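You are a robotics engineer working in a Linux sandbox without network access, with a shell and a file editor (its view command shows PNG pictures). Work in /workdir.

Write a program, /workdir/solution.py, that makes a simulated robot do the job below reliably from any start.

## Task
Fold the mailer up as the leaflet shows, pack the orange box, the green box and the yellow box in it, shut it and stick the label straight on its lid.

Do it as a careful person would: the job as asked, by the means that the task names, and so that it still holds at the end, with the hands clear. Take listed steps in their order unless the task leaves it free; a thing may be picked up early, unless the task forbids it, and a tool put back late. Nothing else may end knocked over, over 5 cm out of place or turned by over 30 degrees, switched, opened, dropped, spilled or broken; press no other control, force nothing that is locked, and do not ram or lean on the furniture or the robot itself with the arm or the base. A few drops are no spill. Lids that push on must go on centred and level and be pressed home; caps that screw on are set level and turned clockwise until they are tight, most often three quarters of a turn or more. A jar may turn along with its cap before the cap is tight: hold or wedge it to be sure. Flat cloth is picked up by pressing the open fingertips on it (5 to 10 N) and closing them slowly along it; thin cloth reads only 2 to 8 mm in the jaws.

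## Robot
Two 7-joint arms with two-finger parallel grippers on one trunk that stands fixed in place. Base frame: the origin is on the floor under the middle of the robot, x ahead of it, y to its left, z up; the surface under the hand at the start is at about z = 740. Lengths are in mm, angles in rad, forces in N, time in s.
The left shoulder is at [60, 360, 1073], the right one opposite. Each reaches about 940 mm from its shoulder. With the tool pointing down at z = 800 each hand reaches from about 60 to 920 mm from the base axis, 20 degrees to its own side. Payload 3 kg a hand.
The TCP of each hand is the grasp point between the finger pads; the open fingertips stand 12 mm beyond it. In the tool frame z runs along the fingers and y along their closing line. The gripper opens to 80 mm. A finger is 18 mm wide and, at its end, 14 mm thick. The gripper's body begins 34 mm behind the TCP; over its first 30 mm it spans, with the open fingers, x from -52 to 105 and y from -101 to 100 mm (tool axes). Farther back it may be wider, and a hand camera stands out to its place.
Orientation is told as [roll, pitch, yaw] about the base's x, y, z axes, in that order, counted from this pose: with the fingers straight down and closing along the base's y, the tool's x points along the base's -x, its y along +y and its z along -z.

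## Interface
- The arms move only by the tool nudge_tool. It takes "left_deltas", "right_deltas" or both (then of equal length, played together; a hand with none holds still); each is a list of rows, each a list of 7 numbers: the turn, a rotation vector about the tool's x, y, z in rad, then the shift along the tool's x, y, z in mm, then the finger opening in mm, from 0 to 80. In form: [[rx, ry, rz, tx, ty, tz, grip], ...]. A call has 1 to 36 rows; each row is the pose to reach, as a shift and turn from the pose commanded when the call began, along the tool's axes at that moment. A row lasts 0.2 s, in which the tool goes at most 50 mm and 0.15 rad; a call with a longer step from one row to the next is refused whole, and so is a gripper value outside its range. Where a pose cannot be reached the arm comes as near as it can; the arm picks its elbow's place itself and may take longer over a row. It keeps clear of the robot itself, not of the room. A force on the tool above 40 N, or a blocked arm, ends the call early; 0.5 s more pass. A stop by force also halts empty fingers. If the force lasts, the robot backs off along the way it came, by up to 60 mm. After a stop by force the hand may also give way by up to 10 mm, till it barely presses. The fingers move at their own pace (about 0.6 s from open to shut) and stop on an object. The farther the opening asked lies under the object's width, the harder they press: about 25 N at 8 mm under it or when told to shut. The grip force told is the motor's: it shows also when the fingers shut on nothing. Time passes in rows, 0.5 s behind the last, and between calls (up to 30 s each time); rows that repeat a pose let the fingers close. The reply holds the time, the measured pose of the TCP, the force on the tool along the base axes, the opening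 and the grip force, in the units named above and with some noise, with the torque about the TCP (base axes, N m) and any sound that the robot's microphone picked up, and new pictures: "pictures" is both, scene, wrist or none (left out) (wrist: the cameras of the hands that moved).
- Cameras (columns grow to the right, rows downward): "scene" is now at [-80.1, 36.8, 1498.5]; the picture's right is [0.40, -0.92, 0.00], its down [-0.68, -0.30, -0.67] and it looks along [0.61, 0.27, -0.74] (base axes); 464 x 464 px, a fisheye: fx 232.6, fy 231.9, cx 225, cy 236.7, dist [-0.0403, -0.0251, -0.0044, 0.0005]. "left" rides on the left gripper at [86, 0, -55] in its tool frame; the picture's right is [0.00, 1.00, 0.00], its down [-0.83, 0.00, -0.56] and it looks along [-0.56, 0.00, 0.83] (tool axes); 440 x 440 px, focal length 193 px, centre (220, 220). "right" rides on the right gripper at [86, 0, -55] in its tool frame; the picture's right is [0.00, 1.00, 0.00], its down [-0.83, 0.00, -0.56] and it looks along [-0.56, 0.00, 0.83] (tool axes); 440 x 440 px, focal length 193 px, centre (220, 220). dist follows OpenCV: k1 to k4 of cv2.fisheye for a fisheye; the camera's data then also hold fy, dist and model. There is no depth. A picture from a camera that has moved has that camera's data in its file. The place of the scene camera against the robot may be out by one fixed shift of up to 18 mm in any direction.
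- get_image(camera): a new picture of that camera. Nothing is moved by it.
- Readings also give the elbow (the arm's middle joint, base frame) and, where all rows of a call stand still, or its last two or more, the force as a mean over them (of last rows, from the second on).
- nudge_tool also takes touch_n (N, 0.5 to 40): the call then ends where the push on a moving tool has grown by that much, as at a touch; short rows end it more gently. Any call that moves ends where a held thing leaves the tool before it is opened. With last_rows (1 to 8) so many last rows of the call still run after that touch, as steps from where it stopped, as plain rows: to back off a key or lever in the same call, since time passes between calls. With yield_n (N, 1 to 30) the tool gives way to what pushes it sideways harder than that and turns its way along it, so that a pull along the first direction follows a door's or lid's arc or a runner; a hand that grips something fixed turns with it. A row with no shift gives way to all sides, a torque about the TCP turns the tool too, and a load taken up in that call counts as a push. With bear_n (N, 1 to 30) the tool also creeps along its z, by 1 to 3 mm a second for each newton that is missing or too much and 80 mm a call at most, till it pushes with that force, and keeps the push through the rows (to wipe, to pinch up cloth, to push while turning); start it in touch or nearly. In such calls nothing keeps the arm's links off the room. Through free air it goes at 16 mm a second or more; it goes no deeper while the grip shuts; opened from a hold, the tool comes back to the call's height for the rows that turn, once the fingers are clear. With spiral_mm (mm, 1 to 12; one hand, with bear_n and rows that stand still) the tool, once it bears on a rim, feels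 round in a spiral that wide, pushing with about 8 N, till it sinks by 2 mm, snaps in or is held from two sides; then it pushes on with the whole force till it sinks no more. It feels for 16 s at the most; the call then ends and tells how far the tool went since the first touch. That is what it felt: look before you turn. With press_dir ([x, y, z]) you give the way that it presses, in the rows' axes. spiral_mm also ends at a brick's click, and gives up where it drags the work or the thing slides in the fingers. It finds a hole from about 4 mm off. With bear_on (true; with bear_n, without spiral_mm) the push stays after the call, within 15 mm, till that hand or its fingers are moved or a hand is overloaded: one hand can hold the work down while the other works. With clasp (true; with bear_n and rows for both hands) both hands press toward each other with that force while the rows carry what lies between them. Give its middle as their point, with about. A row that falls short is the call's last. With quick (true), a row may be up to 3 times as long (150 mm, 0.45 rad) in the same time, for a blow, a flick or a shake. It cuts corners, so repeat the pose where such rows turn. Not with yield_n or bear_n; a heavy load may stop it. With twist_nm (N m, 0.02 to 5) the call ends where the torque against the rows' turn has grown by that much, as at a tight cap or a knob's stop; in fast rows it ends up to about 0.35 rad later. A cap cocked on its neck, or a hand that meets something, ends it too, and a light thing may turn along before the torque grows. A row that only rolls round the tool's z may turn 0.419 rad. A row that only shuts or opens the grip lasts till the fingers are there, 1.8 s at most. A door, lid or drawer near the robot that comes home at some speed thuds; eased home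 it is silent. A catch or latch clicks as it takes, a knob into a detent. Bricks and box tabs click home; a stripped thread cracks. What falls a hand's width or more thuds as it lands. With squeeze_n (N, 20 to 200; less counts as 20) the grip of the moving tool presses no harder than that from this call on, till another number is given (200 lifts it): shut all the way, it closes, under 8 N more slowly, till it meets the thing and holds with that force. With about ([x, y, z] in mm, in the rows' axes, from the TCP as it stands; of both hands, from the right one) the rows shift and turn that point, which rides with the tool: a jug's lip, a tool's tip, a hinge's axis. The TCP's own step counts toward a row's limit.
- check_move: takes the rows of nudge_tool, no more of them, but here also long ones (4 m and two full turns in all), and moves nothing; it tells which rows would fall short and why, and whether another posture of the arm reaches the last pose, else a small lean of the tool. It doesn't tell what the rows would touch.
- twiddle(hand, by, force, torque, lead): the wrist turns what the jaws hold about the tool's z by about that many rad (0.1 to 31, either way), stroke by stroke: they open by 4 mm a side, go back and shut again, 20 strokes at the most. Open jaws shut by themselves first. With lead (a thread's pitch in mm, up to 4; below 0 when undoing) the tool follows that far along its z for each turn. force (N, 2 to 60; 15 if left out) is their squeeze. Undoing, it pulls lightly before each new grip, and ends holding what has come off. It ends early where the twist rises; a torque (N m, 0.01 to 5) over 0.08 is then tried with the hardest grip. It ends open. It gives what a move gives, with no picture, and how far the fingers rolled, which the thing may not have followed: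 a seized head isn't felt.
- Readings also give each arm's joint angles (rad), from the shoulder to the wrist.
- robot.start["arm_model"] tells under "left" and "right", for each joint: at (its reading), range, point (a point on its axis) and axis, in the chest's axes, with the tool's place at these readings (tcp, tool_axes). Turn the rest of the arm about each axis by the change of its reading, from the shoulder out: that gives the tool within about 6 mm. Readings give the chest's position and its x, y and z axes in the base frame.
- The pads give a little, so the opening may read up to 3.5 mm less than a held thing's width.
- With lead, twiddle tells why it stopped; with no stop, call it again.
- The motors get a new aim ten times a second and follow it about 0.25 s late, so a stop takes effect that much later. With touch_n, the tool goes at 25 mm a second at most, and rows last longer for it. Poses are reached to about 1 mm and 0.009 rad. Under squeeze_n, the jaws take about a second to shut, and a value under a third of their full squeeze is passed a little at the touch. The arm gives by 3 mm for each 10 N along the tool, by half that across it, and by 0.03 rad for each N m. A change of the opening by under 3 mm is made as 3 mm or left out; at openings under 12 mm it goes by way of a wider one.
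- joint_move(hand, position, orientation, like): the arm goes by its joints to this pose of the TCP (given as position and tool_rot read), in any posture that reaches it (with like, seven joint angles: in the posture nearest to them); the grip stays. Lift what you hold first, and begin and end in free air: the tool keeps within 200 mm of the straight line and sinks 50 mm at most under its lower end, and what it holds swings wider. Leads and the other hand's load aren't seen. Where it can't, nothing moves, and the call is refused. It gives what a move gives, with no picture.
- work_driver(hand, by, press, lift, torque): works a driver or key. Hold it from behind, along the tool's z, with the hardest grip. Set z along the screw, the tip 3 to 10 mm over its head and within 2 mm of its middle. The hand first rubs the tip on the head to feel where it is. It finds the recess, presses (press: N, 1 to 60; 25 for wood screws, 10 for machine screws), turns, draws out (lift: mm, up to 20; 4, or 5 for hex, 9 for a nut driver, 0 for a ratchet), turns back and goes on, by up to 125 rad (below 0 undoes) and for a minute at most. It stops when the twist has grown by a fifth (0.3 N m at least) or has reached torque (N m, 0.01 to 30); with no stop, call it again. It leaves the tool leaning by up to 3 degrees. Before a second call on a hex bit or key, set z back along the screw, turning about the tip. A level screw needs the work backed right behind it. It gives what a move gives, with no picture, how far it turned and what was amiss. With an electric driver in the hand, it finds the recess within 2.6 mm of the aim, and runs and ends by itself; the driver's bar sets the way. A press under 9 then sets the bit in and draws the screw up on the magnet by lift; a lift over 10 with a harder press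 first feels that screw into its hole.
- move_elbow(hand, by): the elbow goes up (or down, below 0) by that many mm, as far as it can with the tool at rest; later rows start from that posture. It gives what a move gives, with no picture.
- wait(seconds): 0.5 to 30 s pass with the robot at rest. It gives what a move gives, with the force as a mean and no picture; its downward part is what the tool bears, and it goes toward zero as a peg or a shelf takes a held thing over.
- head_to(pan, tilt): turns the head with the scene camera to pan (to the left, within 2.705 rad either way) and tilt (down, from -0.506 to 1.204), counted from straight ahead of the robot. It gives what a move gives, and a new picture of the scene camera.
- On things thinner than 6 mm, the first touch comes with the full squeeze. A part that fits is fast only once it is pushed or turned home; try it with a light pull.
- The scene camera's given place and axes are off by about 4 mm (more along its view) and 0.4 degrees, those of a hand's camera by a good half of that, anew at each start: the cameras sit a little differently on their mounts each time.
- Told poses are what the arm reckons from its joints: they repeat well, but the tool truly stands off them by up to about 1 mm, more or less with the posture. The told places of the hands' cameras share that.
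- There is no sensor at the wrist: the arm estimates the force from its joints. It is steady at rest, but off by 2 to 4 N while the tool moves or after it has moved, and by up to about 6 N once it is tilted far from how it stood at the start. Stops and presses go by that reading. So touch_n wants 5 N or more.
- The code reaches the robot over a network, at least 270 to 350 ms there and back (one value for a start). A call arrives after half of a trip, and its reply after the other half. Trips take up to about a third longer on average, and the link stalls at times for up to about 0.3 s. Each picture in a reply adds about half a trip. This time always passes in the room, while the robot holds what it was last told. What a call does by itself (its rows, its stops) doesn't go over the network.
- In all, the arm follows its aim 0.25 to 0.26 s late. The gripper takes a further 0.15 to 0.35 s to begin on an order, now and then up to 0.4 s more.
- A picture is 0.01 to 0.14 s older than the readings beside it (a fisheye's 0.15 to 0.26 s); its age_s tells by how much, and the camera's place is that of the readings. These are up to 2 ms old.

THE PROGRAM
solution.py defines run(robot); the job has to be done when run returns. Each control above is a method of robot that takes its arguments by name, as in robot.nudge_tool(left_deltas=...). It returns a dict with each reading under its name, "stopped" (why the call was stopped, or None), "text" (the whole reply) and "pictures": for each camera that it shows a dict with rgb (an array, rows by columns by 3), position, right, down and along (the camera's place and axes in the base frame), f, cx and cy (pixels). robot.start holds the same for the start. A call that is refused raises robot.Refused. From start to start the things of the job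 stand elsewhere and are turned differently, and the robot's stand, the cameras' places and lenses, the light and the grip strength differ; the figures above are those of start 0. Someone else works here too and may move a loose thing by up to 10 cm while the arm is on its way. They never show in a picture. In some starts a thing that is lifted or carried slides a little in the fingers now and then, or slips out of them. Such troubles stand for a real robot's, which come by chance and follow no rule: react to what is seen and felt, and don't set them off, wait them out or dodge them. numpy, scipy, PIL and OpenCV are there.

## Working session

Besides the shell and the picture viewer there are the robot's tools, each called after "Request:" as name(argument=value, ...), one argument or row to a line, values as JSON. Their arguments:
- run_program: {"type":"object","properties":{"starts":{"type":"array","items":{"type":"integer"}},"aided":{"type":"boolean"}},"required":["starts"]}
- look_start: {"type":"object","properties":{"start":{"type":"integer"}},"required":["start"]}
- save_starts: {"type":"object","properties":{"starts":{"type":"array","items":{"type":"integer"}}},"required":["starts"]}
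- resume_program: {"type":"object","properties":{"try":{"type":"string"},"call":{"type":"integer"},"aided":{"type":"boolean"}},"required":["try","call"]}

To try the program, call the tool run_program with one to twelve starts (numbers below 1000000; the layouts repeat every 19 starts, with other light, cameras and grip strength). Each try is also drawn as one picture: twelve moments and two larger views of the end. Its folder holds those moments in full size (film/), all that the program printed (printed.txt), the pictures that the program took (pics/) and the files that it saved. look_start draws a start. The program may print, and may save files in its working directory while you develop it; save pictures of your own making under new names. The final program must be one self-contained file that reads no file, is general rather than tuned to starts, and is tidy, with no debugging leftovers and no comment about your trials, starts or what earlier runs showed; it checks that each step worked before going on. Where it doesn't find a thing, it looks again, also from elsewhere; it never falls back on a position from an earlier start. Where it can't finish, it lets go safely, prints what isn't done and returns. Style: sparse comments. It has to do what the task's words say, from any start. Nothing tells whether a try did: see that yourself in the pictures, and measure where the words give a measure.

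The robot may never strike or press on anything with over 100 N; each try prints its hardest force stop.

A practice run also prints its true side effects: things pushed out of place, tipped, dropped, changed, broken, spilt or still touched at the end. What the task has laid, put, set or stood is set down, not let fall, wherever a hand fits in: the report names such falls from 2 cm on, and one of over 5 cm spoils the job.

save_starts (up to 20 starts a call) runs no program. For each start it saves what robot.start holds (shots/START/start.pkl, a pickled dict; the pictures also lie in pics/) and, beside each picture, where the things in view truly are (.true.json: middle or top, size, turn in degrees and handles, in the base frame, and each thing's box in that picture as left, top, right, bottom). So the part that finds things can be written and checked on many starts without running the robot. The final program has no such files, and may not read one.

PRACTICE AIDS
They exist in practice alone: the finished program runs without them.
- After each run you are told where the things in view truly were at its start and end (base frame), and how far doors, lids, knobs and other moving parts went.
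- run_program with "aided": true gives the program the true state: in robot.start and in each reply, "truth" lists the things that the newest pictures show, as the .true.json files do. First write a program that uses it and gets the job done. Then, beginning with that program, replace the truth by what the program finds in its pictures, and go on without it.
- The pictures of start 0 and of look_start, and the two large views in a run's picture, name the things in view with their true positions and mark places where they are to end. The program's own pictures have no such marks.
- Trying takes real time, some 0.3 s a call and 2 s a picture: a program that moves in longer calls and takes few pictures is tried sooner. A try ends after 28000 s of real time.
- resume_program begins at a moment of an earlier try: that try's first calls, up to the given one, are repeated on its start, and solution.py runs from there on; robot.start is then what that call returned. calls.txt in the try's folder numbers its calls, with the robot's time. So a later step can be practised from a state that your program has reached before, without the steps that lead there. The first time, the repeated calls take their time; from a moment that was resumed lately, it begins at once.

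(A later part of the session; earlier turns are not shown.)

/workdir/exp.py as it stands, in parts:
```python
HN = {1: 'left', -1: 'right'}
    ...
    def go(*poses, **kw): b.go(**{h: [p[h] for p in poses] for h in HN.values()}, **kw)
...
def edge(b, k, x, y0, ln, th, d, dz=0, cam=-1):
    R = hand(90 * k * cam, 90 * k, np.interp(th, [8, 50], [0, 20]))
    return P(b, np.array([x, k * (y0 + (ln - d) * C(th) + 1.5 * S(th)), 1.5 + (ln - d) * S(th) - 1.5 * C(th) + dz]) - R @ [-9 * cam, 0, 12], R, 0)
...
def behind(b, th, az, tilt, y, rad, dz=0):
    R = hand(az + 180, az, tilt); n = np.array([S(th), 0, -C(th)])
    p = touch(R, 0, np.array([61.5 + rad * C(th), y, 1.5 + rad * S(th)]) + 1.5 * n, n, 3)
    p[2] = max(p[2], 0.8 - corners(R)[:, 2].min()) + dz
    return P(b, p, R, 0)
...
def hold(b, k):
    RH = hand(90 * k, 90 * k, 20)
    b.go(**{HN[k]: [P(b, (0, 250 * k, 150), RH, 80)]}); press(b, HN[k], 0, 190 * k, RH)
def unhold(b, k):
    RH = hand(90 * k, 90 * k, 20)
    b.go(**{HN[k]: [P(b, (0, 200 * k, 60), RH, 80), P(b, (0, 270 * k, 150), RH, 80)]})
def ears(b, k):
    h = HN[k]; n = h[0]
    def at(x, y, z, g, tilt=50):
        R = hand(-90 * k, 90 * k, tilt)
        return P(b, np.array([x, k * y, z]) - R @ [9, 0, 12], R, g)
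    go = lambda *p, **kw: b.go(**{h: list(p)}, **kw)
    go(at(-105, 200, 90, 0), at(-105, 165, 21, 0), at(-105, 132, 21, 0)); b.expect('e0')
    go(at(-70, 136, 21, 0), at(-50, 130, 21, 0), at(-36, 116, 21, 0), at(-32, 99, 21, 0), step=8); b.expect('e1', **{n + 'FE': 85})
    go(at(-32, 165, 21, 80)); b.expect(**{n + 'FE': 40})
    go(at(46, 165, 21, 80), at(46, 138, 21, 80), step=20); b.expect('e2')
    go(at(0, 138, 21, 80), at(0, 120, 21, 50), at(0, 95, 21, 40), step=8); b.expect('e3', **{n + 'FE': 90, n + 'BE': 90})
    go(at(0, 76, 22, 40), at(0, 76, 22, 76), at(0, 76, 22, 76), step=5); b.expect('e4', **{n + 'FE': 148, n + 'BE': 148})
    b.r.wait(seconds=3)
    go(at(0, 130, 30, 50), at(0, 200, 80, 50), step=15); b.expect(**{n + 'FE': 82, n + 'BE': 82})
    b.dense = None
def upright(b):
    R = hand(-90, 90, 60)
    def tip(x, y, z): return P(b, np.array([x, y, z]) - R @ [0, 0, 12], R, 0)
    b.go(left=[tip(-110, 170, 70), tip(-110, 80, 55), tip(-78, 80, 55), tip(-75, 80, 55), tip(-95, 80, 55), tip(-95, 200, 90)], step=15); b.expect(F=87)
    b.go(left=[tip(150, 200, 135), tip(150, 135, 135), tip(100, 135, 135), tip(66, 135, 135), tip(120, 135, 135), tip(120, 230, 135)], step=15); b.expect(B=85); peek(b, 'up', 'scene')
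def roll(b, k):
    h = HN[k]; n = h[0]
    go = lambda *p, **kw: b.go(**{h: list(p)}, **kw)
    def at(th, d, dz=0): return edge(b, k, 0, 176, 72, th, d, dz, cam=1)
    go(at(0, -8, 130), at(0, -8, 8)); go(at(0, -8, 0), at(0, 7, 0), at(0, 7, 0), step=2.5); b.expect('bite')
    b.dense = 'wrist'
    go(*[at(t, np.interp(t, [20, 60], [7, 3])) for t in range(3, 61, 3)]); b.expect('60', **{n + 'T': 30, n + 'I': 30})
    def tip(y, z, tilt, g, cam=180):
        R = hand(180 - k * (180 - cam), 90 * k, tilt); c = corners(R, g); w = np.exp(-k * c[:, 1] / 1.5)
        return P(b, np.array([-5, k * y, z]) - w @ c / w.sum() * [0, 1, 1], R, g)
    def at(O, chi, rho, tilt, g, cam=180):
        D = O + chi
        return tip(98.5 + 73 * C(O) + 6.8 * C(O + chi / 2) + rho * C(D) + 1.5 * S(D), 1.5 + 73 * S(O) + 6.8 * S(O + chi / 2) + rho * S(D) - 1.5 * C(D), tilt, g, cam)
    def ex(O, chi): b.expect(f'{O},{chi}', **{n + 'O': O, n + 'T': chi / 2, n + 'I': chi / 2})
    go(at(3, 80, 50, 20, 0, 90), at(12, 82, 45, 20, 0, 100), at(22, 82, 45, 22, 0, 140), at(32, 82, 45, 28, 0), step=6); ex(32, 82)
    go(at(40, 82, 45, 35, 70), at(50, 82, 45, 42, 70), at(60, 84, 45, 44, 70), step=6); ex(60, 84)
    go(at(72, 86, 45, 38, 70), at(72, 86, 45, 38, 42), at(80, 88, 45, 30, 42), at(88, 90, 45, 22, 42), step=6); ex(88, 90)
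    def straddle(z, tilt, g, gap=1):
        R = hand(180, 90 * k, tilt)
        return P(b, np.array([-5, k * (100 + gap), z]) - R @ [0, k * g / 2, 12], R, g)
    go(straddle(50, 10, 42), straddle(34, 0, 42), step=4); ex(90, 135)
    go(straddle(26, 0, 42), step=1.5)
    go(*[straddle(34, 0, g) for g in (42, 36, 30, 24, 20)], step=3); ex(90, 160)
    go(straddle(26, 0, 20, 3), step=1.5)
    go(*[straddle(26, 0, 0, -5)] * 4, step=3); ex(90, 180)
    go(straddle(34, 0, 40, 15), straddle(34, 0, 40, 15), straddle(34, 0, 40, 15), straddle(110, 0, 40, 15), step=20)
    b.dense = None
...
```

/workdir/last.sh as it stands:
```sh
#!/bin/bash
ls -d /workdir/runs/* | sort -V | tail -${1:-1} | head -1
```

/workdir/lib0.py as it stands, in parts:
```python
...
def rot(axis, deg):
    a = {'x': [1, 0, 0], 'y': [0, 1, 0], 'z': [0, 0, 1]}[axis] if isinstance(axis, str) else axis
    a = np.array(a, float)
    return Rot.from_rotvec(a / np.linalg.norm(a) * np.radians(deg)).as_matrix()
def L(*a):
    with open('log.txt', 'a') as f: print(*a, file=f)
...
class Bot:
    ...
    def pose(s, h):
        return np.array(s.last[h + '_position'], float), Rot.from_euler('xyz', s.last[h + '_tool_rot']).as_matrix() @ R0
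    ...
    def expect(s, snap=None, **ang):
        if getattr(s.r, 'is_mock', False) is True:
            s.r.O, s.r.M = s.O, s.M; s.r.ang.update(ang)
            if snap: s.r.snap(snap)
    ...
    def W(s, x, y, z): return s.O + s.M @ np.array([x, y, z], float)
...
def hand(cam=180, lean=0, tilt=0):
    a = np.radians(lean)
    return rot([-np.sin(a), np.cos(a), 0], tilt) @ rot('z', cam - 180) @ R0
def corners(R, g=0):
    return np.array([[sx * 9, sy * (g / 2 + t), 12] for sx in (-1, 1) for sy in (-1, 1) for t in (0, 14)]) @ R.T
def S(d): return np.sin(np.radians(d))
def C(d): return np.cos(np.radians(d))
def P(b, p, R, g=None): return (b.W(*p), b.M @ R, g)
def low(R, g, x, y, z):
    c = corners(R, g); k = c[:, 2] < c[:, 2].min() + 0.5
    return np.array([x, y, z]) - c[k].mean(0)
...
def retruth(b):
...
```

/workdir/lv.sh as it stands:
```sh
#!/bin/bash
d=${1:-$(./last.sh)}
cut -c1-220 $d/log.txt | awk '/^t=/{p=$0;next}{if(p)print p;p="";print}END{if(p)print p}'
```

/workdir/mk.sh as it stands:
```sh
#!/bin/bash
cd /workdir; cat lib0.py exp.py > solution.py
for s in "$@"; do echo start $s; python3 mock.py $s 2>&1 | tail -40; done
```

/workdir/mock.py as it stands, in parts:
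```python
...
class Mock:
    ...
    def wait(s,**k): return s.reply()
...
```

Request:
resume_program(
  try="036_start0",
  call=78,
  aided=true,
)

```text
start 0: the program ran to its end; ended at 278 s after 5 calls; force stops 0; side effects: sk box lid is still touched; picture: runs/037_start0/film.png
truly, at the start (base frame, mm): mailer middle [523.0, 65.0, 741.0], turned -95.0 degrees; orange box middle [584.0, -273.0, 756.0], turned -84.0 degrees; mailer inside top [527.0, 64.0, 743.0], turned -95.0 degrees; green box middle [668.0, -269.0, 756.0], turned -91.0 degrees; yellow box middle [752.0, -264.0, 756.0], turned -85.0 degrees; label middle [661.0, 444.0, 815.0], turned -91.0 degrees; mailer left back ear middle [629.0, 179.0, 741.0], turned to 0.0 degrees (shut 90.0, open 0.0); mailer left outer wall middle [534.0, 199.0, 741.0], turned to 0.0 degrees (shut 90.0, open 0.0); mailer left wall top middle [537.0, 239.0, 741.0], turned to 0.0 degrees (shut 90.0, open 0.0); mailer left inner wall middle [540.0, 278.0, 741.0], turned to 0.0 degrees (shut 90.0, open 0.0); mailer left lid wing middle [726.0, 163.0, 741.0], turned to 0.0 degrees (shut 90.0, open 0.0); mailer right inner wall middle [506.0, -149.0, 741.0], turned to 0.0 degrees (shut 90.0, open 0.0); mailer back wall middle [621.0, 57.0, 741.0], turned to -0.0 degrees (shut 90.0, open 0.0); service kit board middle [669.0, -268.0, 744.0], turned -87.0 degrees; mailer left front ear middle [437.0, 195.0, 741.0], turned to -0.0 degrees (shut 90.0, open 0.0); mailer right wall top middle [509.0, -110.0, 741.0], turned to 0.0 degrees (shut 90.0, open 0.0)
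truly, at the end (base frame, mm): mailer middle [501.0, 73.0, 741.0], turned -92.0 degrees; orange box middle [584.0, -273.0, 756.0], turned -84.0 degrees; mailer inside top [505.0, 73.0, 743.0], turned -92.0 degrees; green box middle [668.0, -269.0, 756.0], turned -91.0 degrees; label middle [661.0, 444.0, 815.0], turned -91.0 degrees; mailer left inner wall middle [504.0, 186.0, 820.0], turned to 69.1 degrees (shut 90.0, open 0.0); mailer right lid wing middle [548.0, -37.0, 875.0], turned to 35.5 degrees (shut 90.0, open 0.0); mailer right back ear middle [534.0, -31.0, 778.0], turned to 72.8 degrees (shut 90.0, open 0.0); mailer left lid wing middle [569.0, 186.0, 875.0], turned to 1.3 degrees (shut 90.0, open 0.0); mailer left wall top middle [505.0, 218.0, 801.0], turned to 34.9 degrees (shut 90.0, open 0.0); mailer left front ear middle [467.0, 172.0, 778.0], turned to 84.4 degrees (shut 90.0, open 0.0); mailer lid middle [567.0, 71.0, 874.0], turned to 0.2 degrees (shut 90.0, open 0.0); mailer left outer wall middle [504.0, 195.0, 770.0], turned to 50.6 degrees (shut 90.0, open 0.0); mailer back wall middle [563.0, 71.0, 778.0], turned to 88.0 degrees (shut 90.0, open 0.0); mailer right front ear middle [462.0, -20.0, 778.0], turned to 91.1 degrees (shut 90.0, open 0.0); mailer right outer wall middle [497.0, -62.0, 742.0], turned to 0.3 degrees (shut 90.0, open 0.0)
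truly, parts that move: mailer left back ear turns from 90 (shut) to 0 (open) degrees: 0 at the start, 0 to 0 on the way, 0 at the end; mailer left outer wall turns from 90 (shut) to 0 (open) degrees: 0 at the start, 0 to 90.3 on the way, 50.6 at the end; mailer left wall top turns from 90 (shut) to 0 (open) degrees: 0 at the start, 0 to 64 on the way, 34.9 at the end; mailer left inner wall turns from 90 (shut) to 0 (open) degrees: 0 at the start, 0 to 117.5 on the way, 69.1 at the end; mailer left lid wing turns from 90 (shut) to 0 (open) degrees: 0 at the start, 0 to 1.4 on the way, 1.3 at the end; mailer right inner wall turns from 90 (shut) to 0 (open) degrees: 0 at the start, 0 to 0.9 on the way, 0.4 at the end; mailer back wall turns from 90 (shut) to 0 (open) degrees: -0 at the start, -0 to 90.3 on the way, 88 at the end; mailer left front ear turns from 90 (shut) to 0 (open) degrees: -0 at the start, -0 to 89.9 on the way, 84.4 at the end
```

```bash
cd /workdir && ./lv.sh
```

```text
t=267 l(-9,95,47) e(-0.6,-0.1,-0.3) F(0,1,-2) w10 r(72,-81,89) e(-0.7,-0.1,-0.2) F(7,2,-1) w0  
     B=88.9 F=87.0 M=([503.0, 67.0, 742.0], -92.0, 0) lFE=89.9 lI=117.5 lO=90.3 lT=62.2 rBE=72.9 rW=41.6
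t=270 l(-7,95,44) e(0.6,-0.0,11.1) F(-4,2,29) w10 r(72,-81,89) e(-1.2,0.1,0.1) F(6,3,-1) w0  
     B=89.6 F=87.0 M=([504.0, 67.0, 742.0], -92.0, 0) lFE=89.9 lI=115.9 lO=90.3 lT=64.0 rBE=72.9 rW=41.4
t=273 l(-7,95,44) e(0.7,0.3,11.4) F(1,1,1) w12 r(72,-81,89) e(-1.0,-0.1,-0.2) F(5,1,-1) w0  
     B=90.3 F=86.9 M=([505.0, 68.0, 742.0], -92.0, 0) lFE=89.6 lI=114.5 lO=90.0 lT=61.7 rBE=72.9 rW=40.1
t=276 l(-7,95,44) e(0.7,0.3,11.5) F(1,1,1) w30 r(72,-81,89) e(-1.0,-0.1,-0.2) F(5,1,-1) w0  
     B=90.3 F=86.9 M=([505.0, 68.0, 742.0], -92.0, 0) lFE=89.6 lI=104.6 lO=90.0 lT=61.1 rBE=72.9 rW=40.1
t=278 l(-8,95,121) e(-0.2,-0.1,-1.0) F(2,-0,0) w60 r(72,-81,89) e(-0.8,0.0,-0.3) F(5,2,-2) w0  
     B=88.1 M=([501.0, 73.0, 741.0], -92.0, 0) lFE=84.5 lI=69.2 lO=50.8 lT=34.9 rBE=72.8 rFE=91.1 rW=35.5
```

```bash
cd /workdir && cat > t1.py <<'E'

def run(robot):
    b = Bot(robot); b.grip['left'] = 24
    b.O = np.array([509, 67.5, 740.]); b.M = rot('z', 1.1); k = 1
    R = b.pose('left')[1]
    def at(y, z, g): return (b.W(-8, y, z + 12), R, g)
    b.go(left=[at(95, 35, 0)] * 4, step=2, pictures='wrist')
    b.go(left=[at(95, 21, 0)] * 2 + [at(95, 21, 14)] * 5, step=1.5, pictures='wrist'); L(b.last['text'][:900])
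    b.go(left=[at(95, 21, 30)] * 3, pictures='wrist')
    b.go(left=[at(95, 40, 60)] * 3 + [at(95, 110, 60)], step=20, pictures='wrist')
E
(cat lib0.py; sed '/^def run/,$d' exp.py; cat t1.py) > solution.py
```

```text
(no output)
```

Request:
resume_program(
  try="036_start0",
  call=78,
  aided=true,
)

```text
start 0: the program crashed; ended at 271 s after 2 calls; force stops 1, the hardest at 40 N; side effects: sk box left side is still touched; sk box left inner is still touched; sk box right dust is still touched; sk box left roll is still touched; picture: runs/038_start0/film.png
truly, at the start (base frame, mm): mailer middle [523.0, 65.0, 741.0], turned -95.0 degrees; orange box middle [584.0, -273.0, 756.0], turned -84.0 degrees; mailer inside top [527.0, 64.0, 743.0], turned -95.0 degrees; green box middle [668.0, -269.0, 756.0], turned -91.0 degrees; yellow box middle [752.0, -264.0, 756.0], turned -85.0 degrees; label middle [661.0, 444.0, 815.0], turned -91.0 degrees; mailer left back ear middle [629.0, 179.0, 741.0], turned to 0.0 degrees (shut 90.0, open 0.0); mailer left outer wall middle [534.0, 199.0, 741.0], turned to 0.0 degrees (shut 90.0, open 0.0); mailer left wall top middle [537.0, 239.0, 741.0], turned to 0.0 degrees (shut 90.0, open 0.0); mailer left inner wall middle [540.0, 278.0, 741.0], turned to 0.0 degrees (shut 90.0, open 0.0); mailer left lid wing middle [726.0, 163.0, 741.0], turned to 0.0 degrees (shut 90.0, open 0.0); mailer right inner wall middle [506.0, -149.0, 741.0], turned to 0.0 degrees (shut 90.0, open 0.0); mailer back wall middle [621.0, 57.0, 741.0], turned to -0.0 degrees (shut 90.0, open 0.0); service kit board middle [669.0, -268.0, 744.0], turned -87.0 degrees; mailer left front ear middle [437.0, 195.0,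 741.0], turned to -0.0 degrees (shut 90.0, open 0.0); mailer right wall top middle [509.0, -110.0, 741.0], turned to 0.0 degrees (shut 90.0, open 0.0)
truly, at the end (base frame, mm): mailer middle [503.0, 69.0, 741.0], turned -93.0 degrees; orange box middle [584.0, -273.0, 756.0], turned -84.0 degrees; mailer inside top [507.0, 69.0, 743.0], turned -93.0 degrees; green box middle [668.0, -269.0, 756.0], turned -91.0 degrees; label middle [661.0, 444.0, 815.0], turned -91.0 degrees; mailer left inner wall middle [508.0, 158.0, 781.0], turned to 109.2 degrees (shut 90.0, open 0.0); mailer left outer wall middle [508.0, 167.0, 778.0], turned to 89.8 degrees (shut 90.0, open 0.0); mailer left front ear middle [472.0, 166.0, 778.0], turned to 89.6 degrees (shut 90.0, open 0.0); mailer left wall top middle [508.0, 164.0, 816.0], turned to 65.8 degrees (shut 90.0, open 0.0); mailer right lid wing middle [544.0, -41.0, 875.0], turned to 39.7 degrees (shut 90.0, open 0.0); mailer right back ear middle [534.0, -36.0, 777.0], turned to 72.9 degrees (shut 90.0, open 0.0); mailer lid middle [567.0, 66.0, 874.0], turned to 0.3 degrees (shut 90.0, open 0.0); mailer back wall middle [565.0, 66.0, 778.0], turned to 89.0 degrees (shut 90.0, open 0.0); mailer front wall middle [440.0, 72.0, 778.0], turned to 87.0 degrees (shut 90.0, open 0.0); mailer left lid wing middle [572.0, 180.0, 875.0], turned to 1.3 degrees (shut 90.0, open 0.0); mailer right outer wall middle [497.0, -66.0, 742.0], turned to 0.1 degrees (shut 90.0, open 0.0)
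truly, parts that move: mailer left back ear turns from 90 (shut) to 0 (open) degrees: 0 at the start, 0 to 0 on the way, 0 at the end; mailer left outer wall turns from 90 (shut) to 0 (open) degrees: 0 at the start, 0 to 90.3 on the way, 89.8 at the end; mailer left wall top turns from 90 (shut) to 0 (open) degrees: 0 at the start, 0 to 65.8 on the way, 65.8 at the end; mailer left inner wall turns from 90 (shut) to 0 (open) degrees: 0 at the start, 0 to 117.8 on the way, 109.2 at the end; mailer left lid wing turns from 90 (shut) to 0 (open) degrees: 0 at the start, 0 to 1.4 on the way, 1.3 at the end; mailer right inner wall turns from 90 (shut) to 0 (open) degrees: 0 at the start, 0 to 0 on the way, 0 at the end; mailer back wall turns from 90 (shut) to 0 (open) degrees: -0 at the start, -0 to 89 on the way, 89 at the end; mailer left front ear turns from 90 (shut) to 0 (open) degrees: -0 at the start, -0 to 89.9 on the way, 89.6 at the end
Traceback (most recent call last):
  File "solution.py", line 267, in run
    b.go(left=[at(95, 21, 0)] * 2 + [at(95, 21, 14)] * 5, step=1.5, pictures='wrist'); L(b.last['text'][:900])
    ~~~~^^^^^^^^^^^^^^^^^^^^^^^^^^^^^^^^^^^^^^^^^^^^^^^^^^^^^^^^^^^^^^^^^^^^^^^^^^^^^
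  File "solution.py", line 71, in go
    if s.last['stopped'] and 'passed its limit' in s.last['stopped']: raise RuntimeError(s.last['stopped'])
                                                                      ^^^^^^^^^^^^^^^^^^^^^^^^^^^^^^^^^^^^^
RuntimeError: stopped in row 12 (left hand): the force on the tool passed its limit at 40 N (the readings are from after the stop); the commanded pose is now the measured one
```

```bash
cd /workdir && ./lv.sh
```

```text
t=267 l(-8,95,47) e(-0.5,-0.0,-0.1) F(1,1,-2) w10 r(73,-81,89) e(-0.5,-0.1,-0.3) F(6,2,-2) w0  
     B=88.0 F=87.0 M=([503.0, 67.0, 742.0], -93.0, 0) lFE=89.9 lI=117.8 lO=90.3 lT=62.0 rBE=72.9 rW=41.6
t=271 l(-7,95,44) e(0.0,0.0,0.0) F(2,1,-0) w14 r(72,-81,89) e(-0.7,-0.2,-0.2) F(5,1,-1) w0 stopped in row 12 (left hand): the force on the tool passed its limit  ['stops so far: 1, the hardest at 40 N']
     B=89.0 F=87.0 M=([503.0, 69.0, 742.0], -93.0, 0) lFE=89.6 lI=109.2 lO=89.8 lT=65.8 rBE=72.9 rW=39.6
```

```bash
cd /workdir && cat > t1.py <<'E'

def run(robot):
    b = Bot(robot); b.grip['left'] = 24
    b.O = np.array([509, 67.5, 740.]); b.M = rot('z', 1.1); k = 1
    R = b.pose('left')[1]
    def at(y, z, g): return (b.W(-8, y, z + 12), R, g)
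    b.go(left=[at(95, 35, 0)] * 4, step=2, pictures='wrist')
    b.go(left=[at(95, 23, 0)] * 3 + [at(95, 23, 13)] * 6, step=1.0, pictures='wrist'); L(b.last['text'][:900])
    b.go(left=[at(95, 23, 30)] * 3, pictures='wrist')
    b.go(left=[at(95, 40, 60)] * 3 + [at(95, 110, 60)], step=20, pictures='wrist')
E
(cat lib0.py; sed '/^def run/,$d' exp.py; cat t1.py) > solution.py
```

```text
(no output)
```

Request:
resume_program(
  try="036_start0",
  call=78,
  aided=true,
)

```text
start 0: the program ran to its end; ended at 277 s after 4 calls; force stops 0; side effects: sk box lid is still touched; sk box right dust is still touched; picture: runs/039_start0/film.png
truly, at the start (base frame, mm): mailer middle [523.0, 65.0, 741.0], turned -95.0 degrees; orange box middle [584.0, -273.0, 756.0], turned -84.0 degrees; mailer inside top [527.0, 64.0, 743.0], turned -95.0 degrees; green box middle [668.0, -269.0, 756.0], turned -91.0 degrees; yellow box middle [752.0, -264.0, 756.0], turned -85.0 degrees; label middle [661.0, 444.0, 815.0], turned -91.0 degrees; mailer left back ear middle [629.0, 179.0, 741.0], turned to 0.0 degrees (shut 90.0, open 0.0); mailer left outer wall middle [534.0, 199.0, 741.0], turned to 0.0 degrees (shut 90.0, open 0.0); mailer left wall top middle [537.0, 239.0, 741.0], turned to 0.0 degrees (shut 90.0, open 0.0); mailer left inner wall middle [540.0, 278.0, 741.0], turned to 0.0 degrees (shut 90.0, open 0.0); mailer left lid wing middle [726.0, 163.0, 741.0], turned to 0.0 degrees (shut 90.0, open 0.0); mailer right inner wall middle [506.0, -149.0, 741.0], turned to 0.0 degrees (shut 90.0, open 0.0); mailer back wall middle [621.0, 57.0, 741.0], turned to -0.0 degrees (shut 90.0, open 0.0); service kit board middle [669.0, -268.0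, 744.0], turned -87.0 degrees; mailer left front ear middle [437.0, 195.0, 741.0], turned to -0.0 degrees (shut 90.0, open 0.0); mailer right wall top middle [509.0, -110.0, 741.0], turned to 0.0 degrees (shut 90.0, open 0.0)
truly, at the end (base frame, mm): mailer middle [500.0, 73.0, 741.0], turned -92.0 degrees; orange box middle [584.0, -273.0, 756.0], turned -84.0 degrees; mailer inside top [504.0, 73.0, 743.0], turned -92.0 degrees; green box middle [668.0, -269.0, 756.0], turned -91.0 degrees; label middle [661.0, 444.0, 815.0], turned -91.0 degrees; mailer left inner wall middle [504.0, 184.0, 818.0], turned to 69.8 degrees (shut 90.0, open 0.0); mailer right lid wing middle [548.0, -38.0, 875.0], turned to 35.5 degrees (shut 90.0, open 0.0); mailer right back ear middle [533.0, -32.0, 778.0], turned to 72.8 degrees (shut 90.0, open 0.0); mailer left lid wing middle [572.0, 185.0, 874.0], turned to 1.3 degrees (shut 90.0, open 0.0); mailer left wall top middle [506.0, 218.0, 801.0], turned to 37.4 degrees (shut 90.0, open 0.0); mailer left front ear middle [468.0, 172.0, 778.0], turned to 84.4 degrees (shut 90.0, open 0.0); mailer lid middle [568.0, 70.0, 874.0], turned to 0.4 degrees (shut 90.0, open 0.0); mailer left outer wall middle [505.0, 194.0, 770.0], turned to 50.6 degrees (shut 90.0, open 0.0); mailer back wall middle [563.0, 70.0, 778.0], turned to 87.0 degrees (shut 90.0, open 0.0); mailer right front ear middle [460.0, -20.0, 778.0], turned to 91.1 degrees (shut 90.0, open 0.0); mailer right outer wall middle [494.0, -62.0, 742.0], turned to 0.3 degrees (shut 90.0, open 0.0)
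truly, parts that move: mailer left back ear turns from 90 (shut) to 0 (open) degrees: 0 at the start, 0 to 0 on the way, 0 at the end; mailer left outer wall turns from 90 (shut) to 0 (open) degrees: 0 at the start, 0 to 90.3 on the way, 50.6 at the end; mailer left wall top turns from 90 (shut) to 0 (open) degrees: 0 at the start, 0 to 69.6 on the way, 37.4 at the end; mailer left inner wall turns from 90 (shut) to 0 (open) degrees: 0 at the start, 0 to 117.8 on the way, 69.8 at the end; mailer left lid wing turns from 90 (shut) to 0 (open) degrees: 0 at the start, 0 to 1.4 on the way, 1.3 at the end; mailer right inner wall turns from 90 (shut) to 0 (open) degrees: 0 at the start, 0 to 0 on the way, 0 at the end; mailer back wall turns from 90 (shut) to 0 (open) degrees: -0 at the start, -0 to 88.9 on the way, 87 at the end; mailer left front ear turns from 90 (shut) to 0 (open) degrees: -0 at the start, -0 to 89.9 on the way, 84.4 at the end
```

```bash
cd /workdir && ./lv.sh
```

```text
t=267 l(-8,95,47) e(-0.5,-0.0,-0.1) F(1,1,-2) w10 r(73,-81,89) e(-0.5,-0.1,-0.3) F(6,2,-2) w0  
     B=88.0 F=87.0 M=([503.0, 67.0, 742.0], -93.0, 0) lFE=89.9 lI=117.8 lO=90.3 lT=62.0 rBE=72.9 rW=41.6
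t=272 l(-7,95,43) e(0.5,-0.3,8.4) F(-3,2,22) w13 r(72,-81,89) e(-1.0,-0.3,0.1) F(5,1,-1) w0  
     B=88.9 F=87.0 M=([503.0, 67.0, 742.0], -93.0, 0) lFE=89.6 lI=107.6 lO=89.8 lT=69.6 rBE=72.9 rW=40.4
clock: 272.1
left_position: [499.7, 162.0, 783.4]
left_tool_rot: [0.006, -0.01, 0.016]
left_ft_force: [-3.3, 1.5, 22.0]
left_mean force: [-4.23, 2.48, 23.86]
left_wrist_torque: [-0.32, 0.15, -0.17]
left_width: 12.9
left_grip_force: 0.5
left_joint angles: [1.358, 0.625, -0.808, 2.36, 0.972, 0.524, -0.234]
left_elbow: [166.9, 146.9, 1295.8]
right_position: [582.6, -12.4, 829.3]
right_tool_rot: [-0.012, 1.255, -1.241]
right_ft_force: [4.6, 1.1, -1.3]
right_mean force: [4.84, 1.58, -1.71]
right_wrist_torque: [0.01, 0.24, 0.34]
right_width: 0.0
right_grip_force: 17.8
right_joint angles: [0.03, 0.813, 0.321, 1.791, 1.18, 1.168, 0.646]
right_elbow: [341.9, -326.0, 1233.0]
left joints allow a turn about the tool's z of: [4.887, -2.443]
chest position: [-0.4, -0.1, 1072.8]
chest axes: [[1.0, 0.0, 0.0005], [0.0, 1.0, 0.0001], [-0.0005, -0.0001, 1.0]]
head pan, tilt: [0.414, 0.838]
t=275 l(-7,95,44) e(0.5,-0.2,9.0) F(1,2,2) w30 r(72,-81,89) e(-0.7,-0.3,-0.2) F(4,2,-0) w0  
     B=88.9 F=87.0 M=([503.0, 68.0, 742.0], -93.0, 0) lFE=89.6 lI=100.5 lO=90.0 lT=65.4 rBE=72.9 rW=40.2
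t=277 l(-8,95,121) e(-0.4,-0.0,-0.7) F(2,0,-1) w60 r(72,-81,89) e(-0.6,-0.1,-0.3) F(5,1,-0) w0  
     B=87.1 M=([500.0, 73.0, 741.0], -92.0, 0) lFE=84.5 lI=69.8 lO=50.8 lT=37.4 rBE=72.8 rFE=91.1 rW=35.6
```

```bash
cd /workdir
cat > t1.py <<'E'

def run(robot):
    b = Bot(robot); b.grip['left'] = 24
    b.O = np.array([509, 67.5, 740.]); b.M = rot('z', 1.1); k = 1
    def at(z, g, tilt=0, dy=0):
        R = hand(180, -90 * k, tilt)
        return P(b, np.array([-8, k * (95 + dy), z]) + R @ [0, 0, 34], R, g)
    b.go(left=[at(82, 0)] * 4, step=2, pictures='wrist')
    b.go(left=[at(82, 14)] * 3, step=2, pictures='wrist')
    b.go(left=[at(76, 14)], step=1.5, pictures='wrist')
    for t in (4, 8, 11): b.go(left=[at(76, 14, t)], turn=0.03, pictures='wrist')
    for z in (73, 70, 67): b.go(left=[at(z, 14, 11)], step=1, pictures='wrist')
    b.go(left=[at(78, 14, 6), at(82, 14, 0)], step=2, pictures='wrist')
    b.go(left=[at(84, 50)] * 3 + [at(160, 50)], step=20, pictures='wrist')
E
(cat lib0.py; sed '/^def run/,$d' exp.py; cat t1.py) > solution.py
```

```text
(no output)
```

Request:
resume_program(
  try="036_start0",
  call=78,
  aided=true,
)

```text
start 0: the program ran to its end; ended at 288 s after 11 calls; force stops 0; side effects: sk box right dust is still touched; picture: runs/040_start0/film.png
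truly, at the start (base frame, mm): mailer middle [523.0, 65.0, 741.0], turned -95.0 degrees; orange box middle [584.0, -273.0, 756.0], turned -84.0 degrees; mailer inside top [527.0, 64.0, 743.0], turned -95.0 degrees; green box middle [668.0, -269.0, 756.0], turned -91.0 degrees; yellow box middle [752.0, -264.0, 756.0], turned -85.0 degrees; label middle [661.0, 444.0, 815.0], turned -91.0 degrees; mailer left back ear middle [629.0, 179.0, 741.0], turned to 0.0 degrees (shut 90.0, open 0.0); mailer left outer wall middle [534.0, 199.0, 741.0], turned to 0.0 degrees (shut 90.0, open 0.0); mailer left wall top middle [537.0, 239.0, 741.0], turned to 0.0 degrees (shut 90.0, open 0.0); mailer left inner wall middle [540.0, 278.0, 741.0], turned to 0.0 degrees (shut 90.0, open 0.0); mailer left lid wing middle [726.0, 163.0, 741.0], turned to 0.0 degrees (shut 90.0, open 0.0); mailer right inner wall middle [506.0, -149.0, 741.0], turned to 0.0 degrees (shut 90.0, open 0.0); mailer back wall middle [621.0, 57.0, 741.0], turned to -0.0 degrees (shut 90.0, open 0.0); service kit board middle [669.0, -268.0, 744.0], turned -87.0 degrees; mailer left front ear middle [437.0, 195.0, 741.0], turned to -0.0 degrees (shut 90.0, open 0.0); mailer right wall top middle [509.0, -110.0, 741.0], turned to 0.0 degrees (shut 90.0, open 0.0)
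truly, at the end (base frame, mm): mailer middle [501.0, 71.0, 741.0], turned -92.0 degrees; orange box middle [584.0, -273.0, 756.0], turned -84.0 degrees; mailer inside top [505.0, 71.0, 743.0], turned -92.0 degrees; green box middle [668.0, -269.0, 756.0], turned -91.0 degrees; label middle [661.0, 444.0, 815.0], turned -91.0 degrees; mailer left wall top middle [505.0, 166.0, 815.0], turned to 84.7 degrees (shut 90.0, open 0.0); mailer right lid wing middle [545.0, -39.0, 875.0], turned to 37.0 degrees (shut 90.0, open 0.0); mailer left lid wing middle [568.0, 183.0, 875.0], turned to 1.3 degrees (shut 90.0, open 0.0); mailer right back ear middle [533.0, -33.0, 777.0], turned to 72.8 degrees (shut 90.0, open 0.0); mailer left inner wall middle [504.0, 162.0, 779.0], turned to 94.8 degrees (shut 90.0, open 0.0); mailer left outer wall middle [505.0, 170.0, 778.0], turned to 89.6 degrees (shut 90.0, open 0.0); mailer left front ear middle [470.0, 167.0, 778.0], turned to 89.5 degrees (shut 90.0, open 0.0); mailer lid middle [565.0, 69.0, 874.0], turned to 0.2 degrees (shut 90.0, open 0.0); mailer back wall middle [563.0, 69.0, 778.0], turned to 89.0 degrees (shut 90.0, open 0.0); mailer right front ear middle [463.0, -22.0, 778.0], turned to 91.2 degrees (shut 90.0, open 0.0); mailer right outer wall middle [497.0, -64.0, 742.0], turned to 0.0 degrees (shut 90.0, open 0.0)
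truly, parts that move: mailer left back ear turns from 90 (shut) to 0 (open) degrees: 0 at the start, 0 to 0 on the way, 0 at the end; mailer left outer wall turns from 90 (shut) to 0 (open) degrees: 0 at the start, 0 to 90.3 on the way, 89.6 at the end; mailer left wall top turns from 90 (shut) to 0 (open) degrees: 0 at the start, 0 to 84.7 on the way, 84.7 at the end; mailer left inner wall turns from 90 (shut) to 0 (open) degrees: 0 at the start, 0 to 117.6 on the way, 94.8 at the end; mailer left lid wing turns from 90 (shut) to 0 (open) degrees: 0 at the start, 0 to 1.4 on the way, 1.3 at the end; mailer right inner wall turns from 90 (shut) to 0 (open) degrees: 0 at the start, 0 to 0 on the way, 0 at the end; mailer back wall turns from 90 (shut) to 0 (open) degrees: -0 at the start, -0 to 89 on the way, 89 at the end; mailer left front ear turns from 90 (shut) to 0 (open) degrees: -0 at the start, -0 to 89.9 on the way, 89.5 at the end
```

```bash
cd /workdir && ./lv.sh
```

```text
t=267 l(-8,95,47) e(-0.4,-0.1,-0.7) F(0,1,-2) w10 r(72,-81,89) e(-0.7,-0.2,-0.1) F(7,2,-1) w0  
     B=88.2 F=87.0 M=([503.0, 67.0, 742.0], -93.0, 0) lFE=89.9 lI=117.6 lO=90.3 lT=62.2 rBE=72.9 rW=41.4
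t=270 l(-8,95,48) e(-0.5,0.2,0.1) F(2,2,-2) w14 r(72,-81,89) e(-0.9,-0.3,-0.1) F(5,2,-1) w0  
     B=88.3 F=87.0 M=([503.0, 69.0, 742.0], -93.0, 0) lFE=89.6 lI=115.1 lO=90.0 lT=59.2 rBE=72.9 rW=40.1
t=272 l(-8,95,44) e(-0.3,-0.2,2.4) F(0,2,6) w14 r(72,-81,89) e(-1.1,-0.2,0.0) F(5,2,-1) w0  
     B=88.3 F=87.0 M=([502.0, 69.0, 741.0], -93.0, 0) lFE=89.6 lI=114.1 lO=89.9 lT=60.5 rBE=72.9 rW=39.9
t=274 l(-8,97,44) e(-0.1,-0.5,2.2) F(2,0,3) w14 r(72,-81,89) e(-1.0,-0.3,-0.1) F(5,2,-0) w0  
     B=88.3 F=87.0 M=([502.0, 69.0, 742.0], -93.0, 0) lFE=89.6 lI=112.7 lO=90.0 lT=65.9 rBE=72.9 rW=39.4
t=275 l(-9,99,44) e(-0.7,-0.6,1.8) F(3,-0,4) w14 r(72,-81,89) e(-1.1,-0.3,-0.1) F(5,2,-0) w0  
     B=88.2 F=87.0 M=([502.0, 71.0, 741.0], -93.0, 0) lFE=89.6 lI=111.7 lO=90.0 lT=68.2 rBE=72.9 rW=37.1
t=277 l(-9,101,44) e(-0.6,-0.6,1.5) F(3,-0,1) w14 r(72,-81,89) e(-0.9,0.1,-0.1) F(5,2,-0) w0  
     B=88.1 F=87.0 M=([502.0, 73.0, 742.0], -93.0, 0) lFE=89.6 lI=112.1 lO=90.0 lT=67.9 rBE=72.9 rW=35.5
t=278 l(-8,101,43) e(-0.3,-0.7,3.7) F(2,-0,9) w14 r(72,-81,89) e(-1.1,0.0,-0.1) F(5,2,-0) w0  
     B=88.1 F=87.0 M=([502.0, 73.0, 742.0], -93.0, 0) lFE=89.6 lI=107.0 lO=89.9 lT=73.1 rBE=72.8 rW=35.5
t=280 l(-8,101,42) e(-0.3,-0.6,5.8) F(-0,0,16) w14 r(72,-81,89) e(-1.2,0.0,0.0) F(5,2,-0) w0  ['heard: click, click']
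     B=88.1 F=87.8 M=([502.0, 73.0, 742.0], -93.0, 0) lFE=89.6 lI=99.2 lO=89.7 lT=81.0 rBE=72.8 rW=35.5
t=282 l(-8,100,42) e(-0.2,-1.0,8.5) F(1,1,21) w14 r(72,-81,89) e(-1.2,0.0,0.1) F(5,2,-0) w0  
     B=88.1 F=88.0 M=([502.0, 73.0, 741.0], -93.0, 0) lFE=89.6 lI=97.0 lO=90.0 lT=83.4 rBE=72.8 rW=35.5
t=285 l(-9,95,48) e(-1.0,-0.3,0.1) F(1,2,-1) w14 r(72,-81,89) e(-1.0,0.0,-0.2) F(4,1,-0) w0  
     B=89.0 F=88.1 M=([502.0, 68.0, 741.0], -92.0, 0) lFE=89.5 lI=94.8 lO=89.6 lT=84.7 rBE=72.8 rW=40.5
t=287 l(-9,95,125) e(-0.7,0.3,-0.6) F(2,-0,-0) w50 r(72,-81,89) e(-0.9,0.1,-0.2) F(5,2,-1) w0  
     B=89.0 M=([501.0, 71.0, 741.0], -92.0, 0) lFE=89.5 lI=94.8 lO=89.6 lT=84.7 rBE=72.8 rFE=91.2 rW=37.4
```

```bash
cd /workdir
python3 - <<'E'
s=open('exp.py').read()
a=s.index("def roll"); 
s=s[:a]+'''def roll(b, k, X):
    h = HN[k]; n = h[0]
    go = lambda *p, **kw: b.go(**{h: list(p)}, **kw)
    def at(th, d, dz=0): return edge(b, k, 0, 176, 72, th, d, dz, cam=1)
    go(at(0, -8, 130), at(0, -8, 8)); go(at(0, -8, 0), at(0, 7, 0), at(0, 7, 0), step=2.5); b.expect('bite')
    b.dense = 'wrist'
    go(*[at(t, np.interp(t, [20, 60], [7, 3])) for t in range(3, 61, 3)]); b.expect('60', **{n + 'T': 30, n + 'I': 30})
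    def tip(y, z, tilt, g, cam, x):
        R = hand(180 - k * (180 - cam), 90 * k, tilt); c = corners(R, g); w = np.exp(-k * c[:, 1] / 1.5)
        return P(b, np.array([x, k * y, z]) - w @ c / w.sum() * [0, 1, 1], R, g)
    def at(O, chi, rho, tilt, g, cam=180, x=X):
        D = O + chi
        return tip(98.5 + 73 * C(O) + 6.8 * C(O + chi / 2) + rho * C(D) + 1.5 * S(D), 1.5 + 73 * S(O) + 6.8 * S(O + chi / 2) + rho * S(D) - 1.5 * C(D), tilt, g, cam, x)
    def ex(O, chi): b.expect(f'{O},{chi}', **{n + 'O': O, n + 'T': chi / 2, n + 'I': chi / 2, n + 'FE': 90, n + 'BE': 90})
    go(at(3, 80, 50, 20, 0, 90, 0), at(12, 82, 45, 20, 0, 100, X / 3), at(22, 82, 45, 22, 0, 140, X * 2 / 3), at(32, 82, 45, 28, 0), step=6); ex(32, 82)
    go(at(40, 82, 45, 35, 70), at(50, 82, 45, 42, 70), at(60, 84, 45, 44, 70), step=6); ex(60, 84)
    go(at(72, 86, 45, 38, 70), at(72, 86, 45, 38, 42), at(80, 88, 45, 30, 42), at(88, 90, 45, 22, 42), step=6); ex(88, 90)
    def straddle(z, tilt, g, gap=1):
        R = hand(180, 90 * k, tilt)
        return P(b, np.array([X, k * (100 + gap), z]) - R @ [0, k * g / 2, 12], R, g)
    go(straddle(50, 10, 42), straddle(35, 0, 42), step=4); ex(90, 135)
    go(*[straddle(35, 0, g) for g in (36, 30, 24)], step=3); ex(90, 160)
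    b.dense = None
def latch(b, k, X):
    h = HN[k]; n = h[0]
    go = lambda *p, **kw: b.go(**{h: list(p)}, pictures='wrist', **kw)
    def at(z, g, tilt=0, dy=0):
        R = hand(180, -90 * k, tilt)
        return P(b, np.array([X, k * (95 + dy), z]) + R @ [0, 0, 34], R, g)
    go(*[at(82, 0)] * 4, step=2); b.expect(**{n + 'T': 88, n + 'I': 92})
    go(*[at(82, 14)] * 3, step=2)
    go(at(76, 14), at(76, 14, 11), step=1.5, turn=0.03)
    go(at(67, 14, 11), step=1); b.expect('latch')
    go(at(78, 14, 6), at(82, 14, 0), step=2)
    return at
def walls(b):
    roll(b, 1, -5); unhold(b, -1)
    def push(th, dy=0): return behind(b, th, -72, 72, -76 + dy, 95)
    b.go(right=[P(b, (120, -290, 160), hand(108, -72, 60)), push(66, -140), push(66)])
    b.go(right=[push(t) for t in range(68, 93, 2)], pictures='wrist'); b.expect('push', B=90)
    at = latch(b, 1, -5)
    b.go(right=[push(66), push(66, -140), P(b, (100, -320, 170), hand(108, -72, 40))])
    b.go(left=[at(82, 0)] * 4, pictures='wrist'); b.go(left=[at(82, 40)] * 3 + [at(160, 40)], step=20)
def walls2(b):
    R = hand(180, 90, 40)
    b.go(left=[P(b, low(R, 0, -10, 95, 130), R, 0)], right=[P(b, (0, -300, 170), hand(-90), 0)]); retruth(b)
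    b.go(left=[P(b, low(R, 0, -10, 95, 81), R, 0)]); b.go(left=[P(b, low(R, 0, -10, 95, 66), R, 0)], step=1.6)
    roll(b, -1, -26)
    b.go(left=[P(b, low(R, 0, -10, 95, 90), R, 0), P(b, (-10, 260, 220), R, 0)])
    at = latch(b, -1, -26)
    b.go(right=[at(82, 0)] * 4); b.go(right=[at(82, 40)] * 3 + [at(200, 40)], step=20)
def park(b):
    b.go(left=[P(b, (0, 300, 260), hand())], right=[P(b, (0, -300, 260), hand())]); retruth(b)
def setup(b, O, yaw, ang, loaded=(), **poses):
    b.O = np.array([*O, 740.]); b.M = rot('z', yaw)
    if b.mock:
        b.expect(**ang); b.r.check = False; b.go(**{h: [P(b, *p)] for h, p in poses.items()}); b.r.check = True
    for h in loaded: b.cmd[h] = P(b, *poses[h])[:2]
    for h, p in poses.items(): b.grip[h] = p[2]
def run(robot):
    b = Bot(robot); RH = hand(90, 90, 20)
    setup(b, (501.5, 66.3), 0, dict(F=84, lFE=-26, rFE=-26, B=72, rW=32, lBE=-7, rBE=-7), ['left'], left=(low(RH, 80, 0, 190, -7), RH, 80), right=((0, -231, 145), hand(90, -90, 70), 0))
    ears(b, -1); unhold(b, 1)
    b.go(right=[P(b, (0, -270, 160), hand(90, -90, 30))], left=[P(b, (0, 290, 170), hand(-90, 90, 30))]); retruth(b)
    hold(b, -1); ears(b, 1); upright(b); retruth(b); walls(b); walls2(b)
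    park(b)
'''
s=s.replace("""    go(at(0, 76, 22, 40), at(0, 76, 22, 76), at(0, 76, 22, 76), step=5); b.expect('e4', **{n + 'FE': 148, n + 'BE': 148})
    b.r.wait(seconds=3)
""","""    go(at(0, 76, 20, 40), at(0, 76, 20, 76), at(0, 76, 20, 76), step=5, pictures='wrist'); b.expect('e4', **{n + 'FE': 148, n + 'BE': 148})
    b.r.wait(seconds=3)
    go(at(6, 76, 20, 76), step=2, pictures='wrist')
    b.r.wait(seconds=3)
""")
open('exp.py','w').write(s)
E
./mk.sh 0; grep -n "130\.\|129\.\|131\." runs/031_start0/calls.txt
```

```text
start 0
3  rbody/rFE:-11.4 rfing+/rFE:-10.4 rfing-/rFE:-6.5
6  rfing-/rFE:-18.5 rbody/rBE:-17.1 rbody/rFE:-12.9 rfing+/rBE:-7.6
7  rfing+/rBE:-20.5 rfing-/rFE:-20.5 rblock/rO:5.5
8  rblock/rO:5.5
14  rfing+/rI:-10.0 rfing-/rI:-10.0 rfing+/rT:-4.6 rfing-/rT:-4.6
15  lfing-/lFE:-4.6
16  lbody/lFE:-11.4 lfing-/lFE:-10.4 lfing+/lFE:-6.5
19  lfing+/lFE:-18.5 lbody/lBE:-17.1 lbody/lFE:-12.9 lfing-/lBE:-7.6
20  lfing+/lFE:-20.5 lfing-/lBE:-20.5 lblock/lO:5.5
21  lblock/lO:5.5
23  lfing-/lFE:-14.5 lfing-/F:-10.1
24  lfing+/lW:-11.9 lfing-/lW:-7.7
29  lfing+/lI:-7.2 lfing-/lI:-7.2
30  lfing-/lI:-12.6
31  lfing+/lI:-24.6 lfing-/lI:-17.6 lfing+/lO:-10.0 lfing+/lT:-9.8
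32  lfing-/lI:-24.8 lbody/lI:-2.3 lbody/lT:0.6
33  lfing-/lI:-20.4 lbody/lT:2.6 lbody/lI:2.9
35  rbody/rW:5.4
36  rbody/rW:-14.8 rfing-/rW:-12.8 rfing-/lid:-10.3
37  lfing-/lI:-16.7 lfing+/lO:-9.5 lfing+/lT:-8.3 lfing+/lFE:-6.0 lbody/lT:4.2 lbody/lI:5.2
38  lbody/lT:5.9
39  lfing-/lI:-6.7 lbody/lT:-0.8 lbody/lI:0.4 lbody/lO:1.7 lwrist/tuck:3.8
40  lbody/lT:-9.6 lbody/lI:-8.4 lbody/lO:-6.9 lfing-/lI:-6.7 lbody/lFE:-0.2 lblock/lT:0.4 lblock/lI:1.6
41  lbody/lT:-7.7 lbody/lI:-6.5 lfing-/lI:-6.0 lbody/lO:-5.1 lbody/lFE:1.5 lblock/lT:2.3 lblock/lI:3.5
42  rbody/rW:-2.8
43  lfing+/lO:-5.0 lfing-/lI:-4.8 lbody/lT:5.9
44  lbody/lT:5.9
47  lfing+/lT:-9.9 lfing+/lO:-6.0 lfing+/lI:-5.5
51  rfing+/rI:-7.2 rfing-/rI:-7.2
52  rfing+/rI:-12.6
53  rfing-/rI:-24.6 rfing+/rI:-17.6 rfing-/rO:-10.0 rfing-/rT:-9.8 rblock/rW:0.1
54  rfing+/rI:-24.8 rbody/rI:-2.3 rbody/rT:0.6 rblock/rW:4.8
55  rfing+/rI:-20.4 rbody/rT:2.6 rbody/rI:2.9
57  rfing+/rI:-16.7 rfing-/rO:-9.5 rfing-/rT:-8.3 rfing-/rFE:-6.0 rbody/rT:4.2 rbody/rI:5.2
58  rbody/rT:5.9
59  rfing+/rI:-6.7 rbody/rT:-0.8 rbody/rI:0.4 rbody/rO:1.7 rbody/rFE:4.0
60  rbody/rT:-9.6 rbody/rI:-8.4 rbody/rO:-6.9 rfing+/rI:-6.7 rbody/rFE:-4.9 rblock/rT:0.4 rblock/rI:1.6
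61  rbody/rT:-7.7 rbody/rI:-6.5 rfing+/rI:-6.0 rbody/rO:-5.1 rbody/rFE:-3.0 rblock/rT:2.3 rblock/rI:3.5
62  rfing-/rO:-5.0 rfing+/rI:-4.8 rbody/rT:5.9
63  rbody/rT:5.9
37:37 129.8 s nudge_tool
38:38 130.2 s get_image
```

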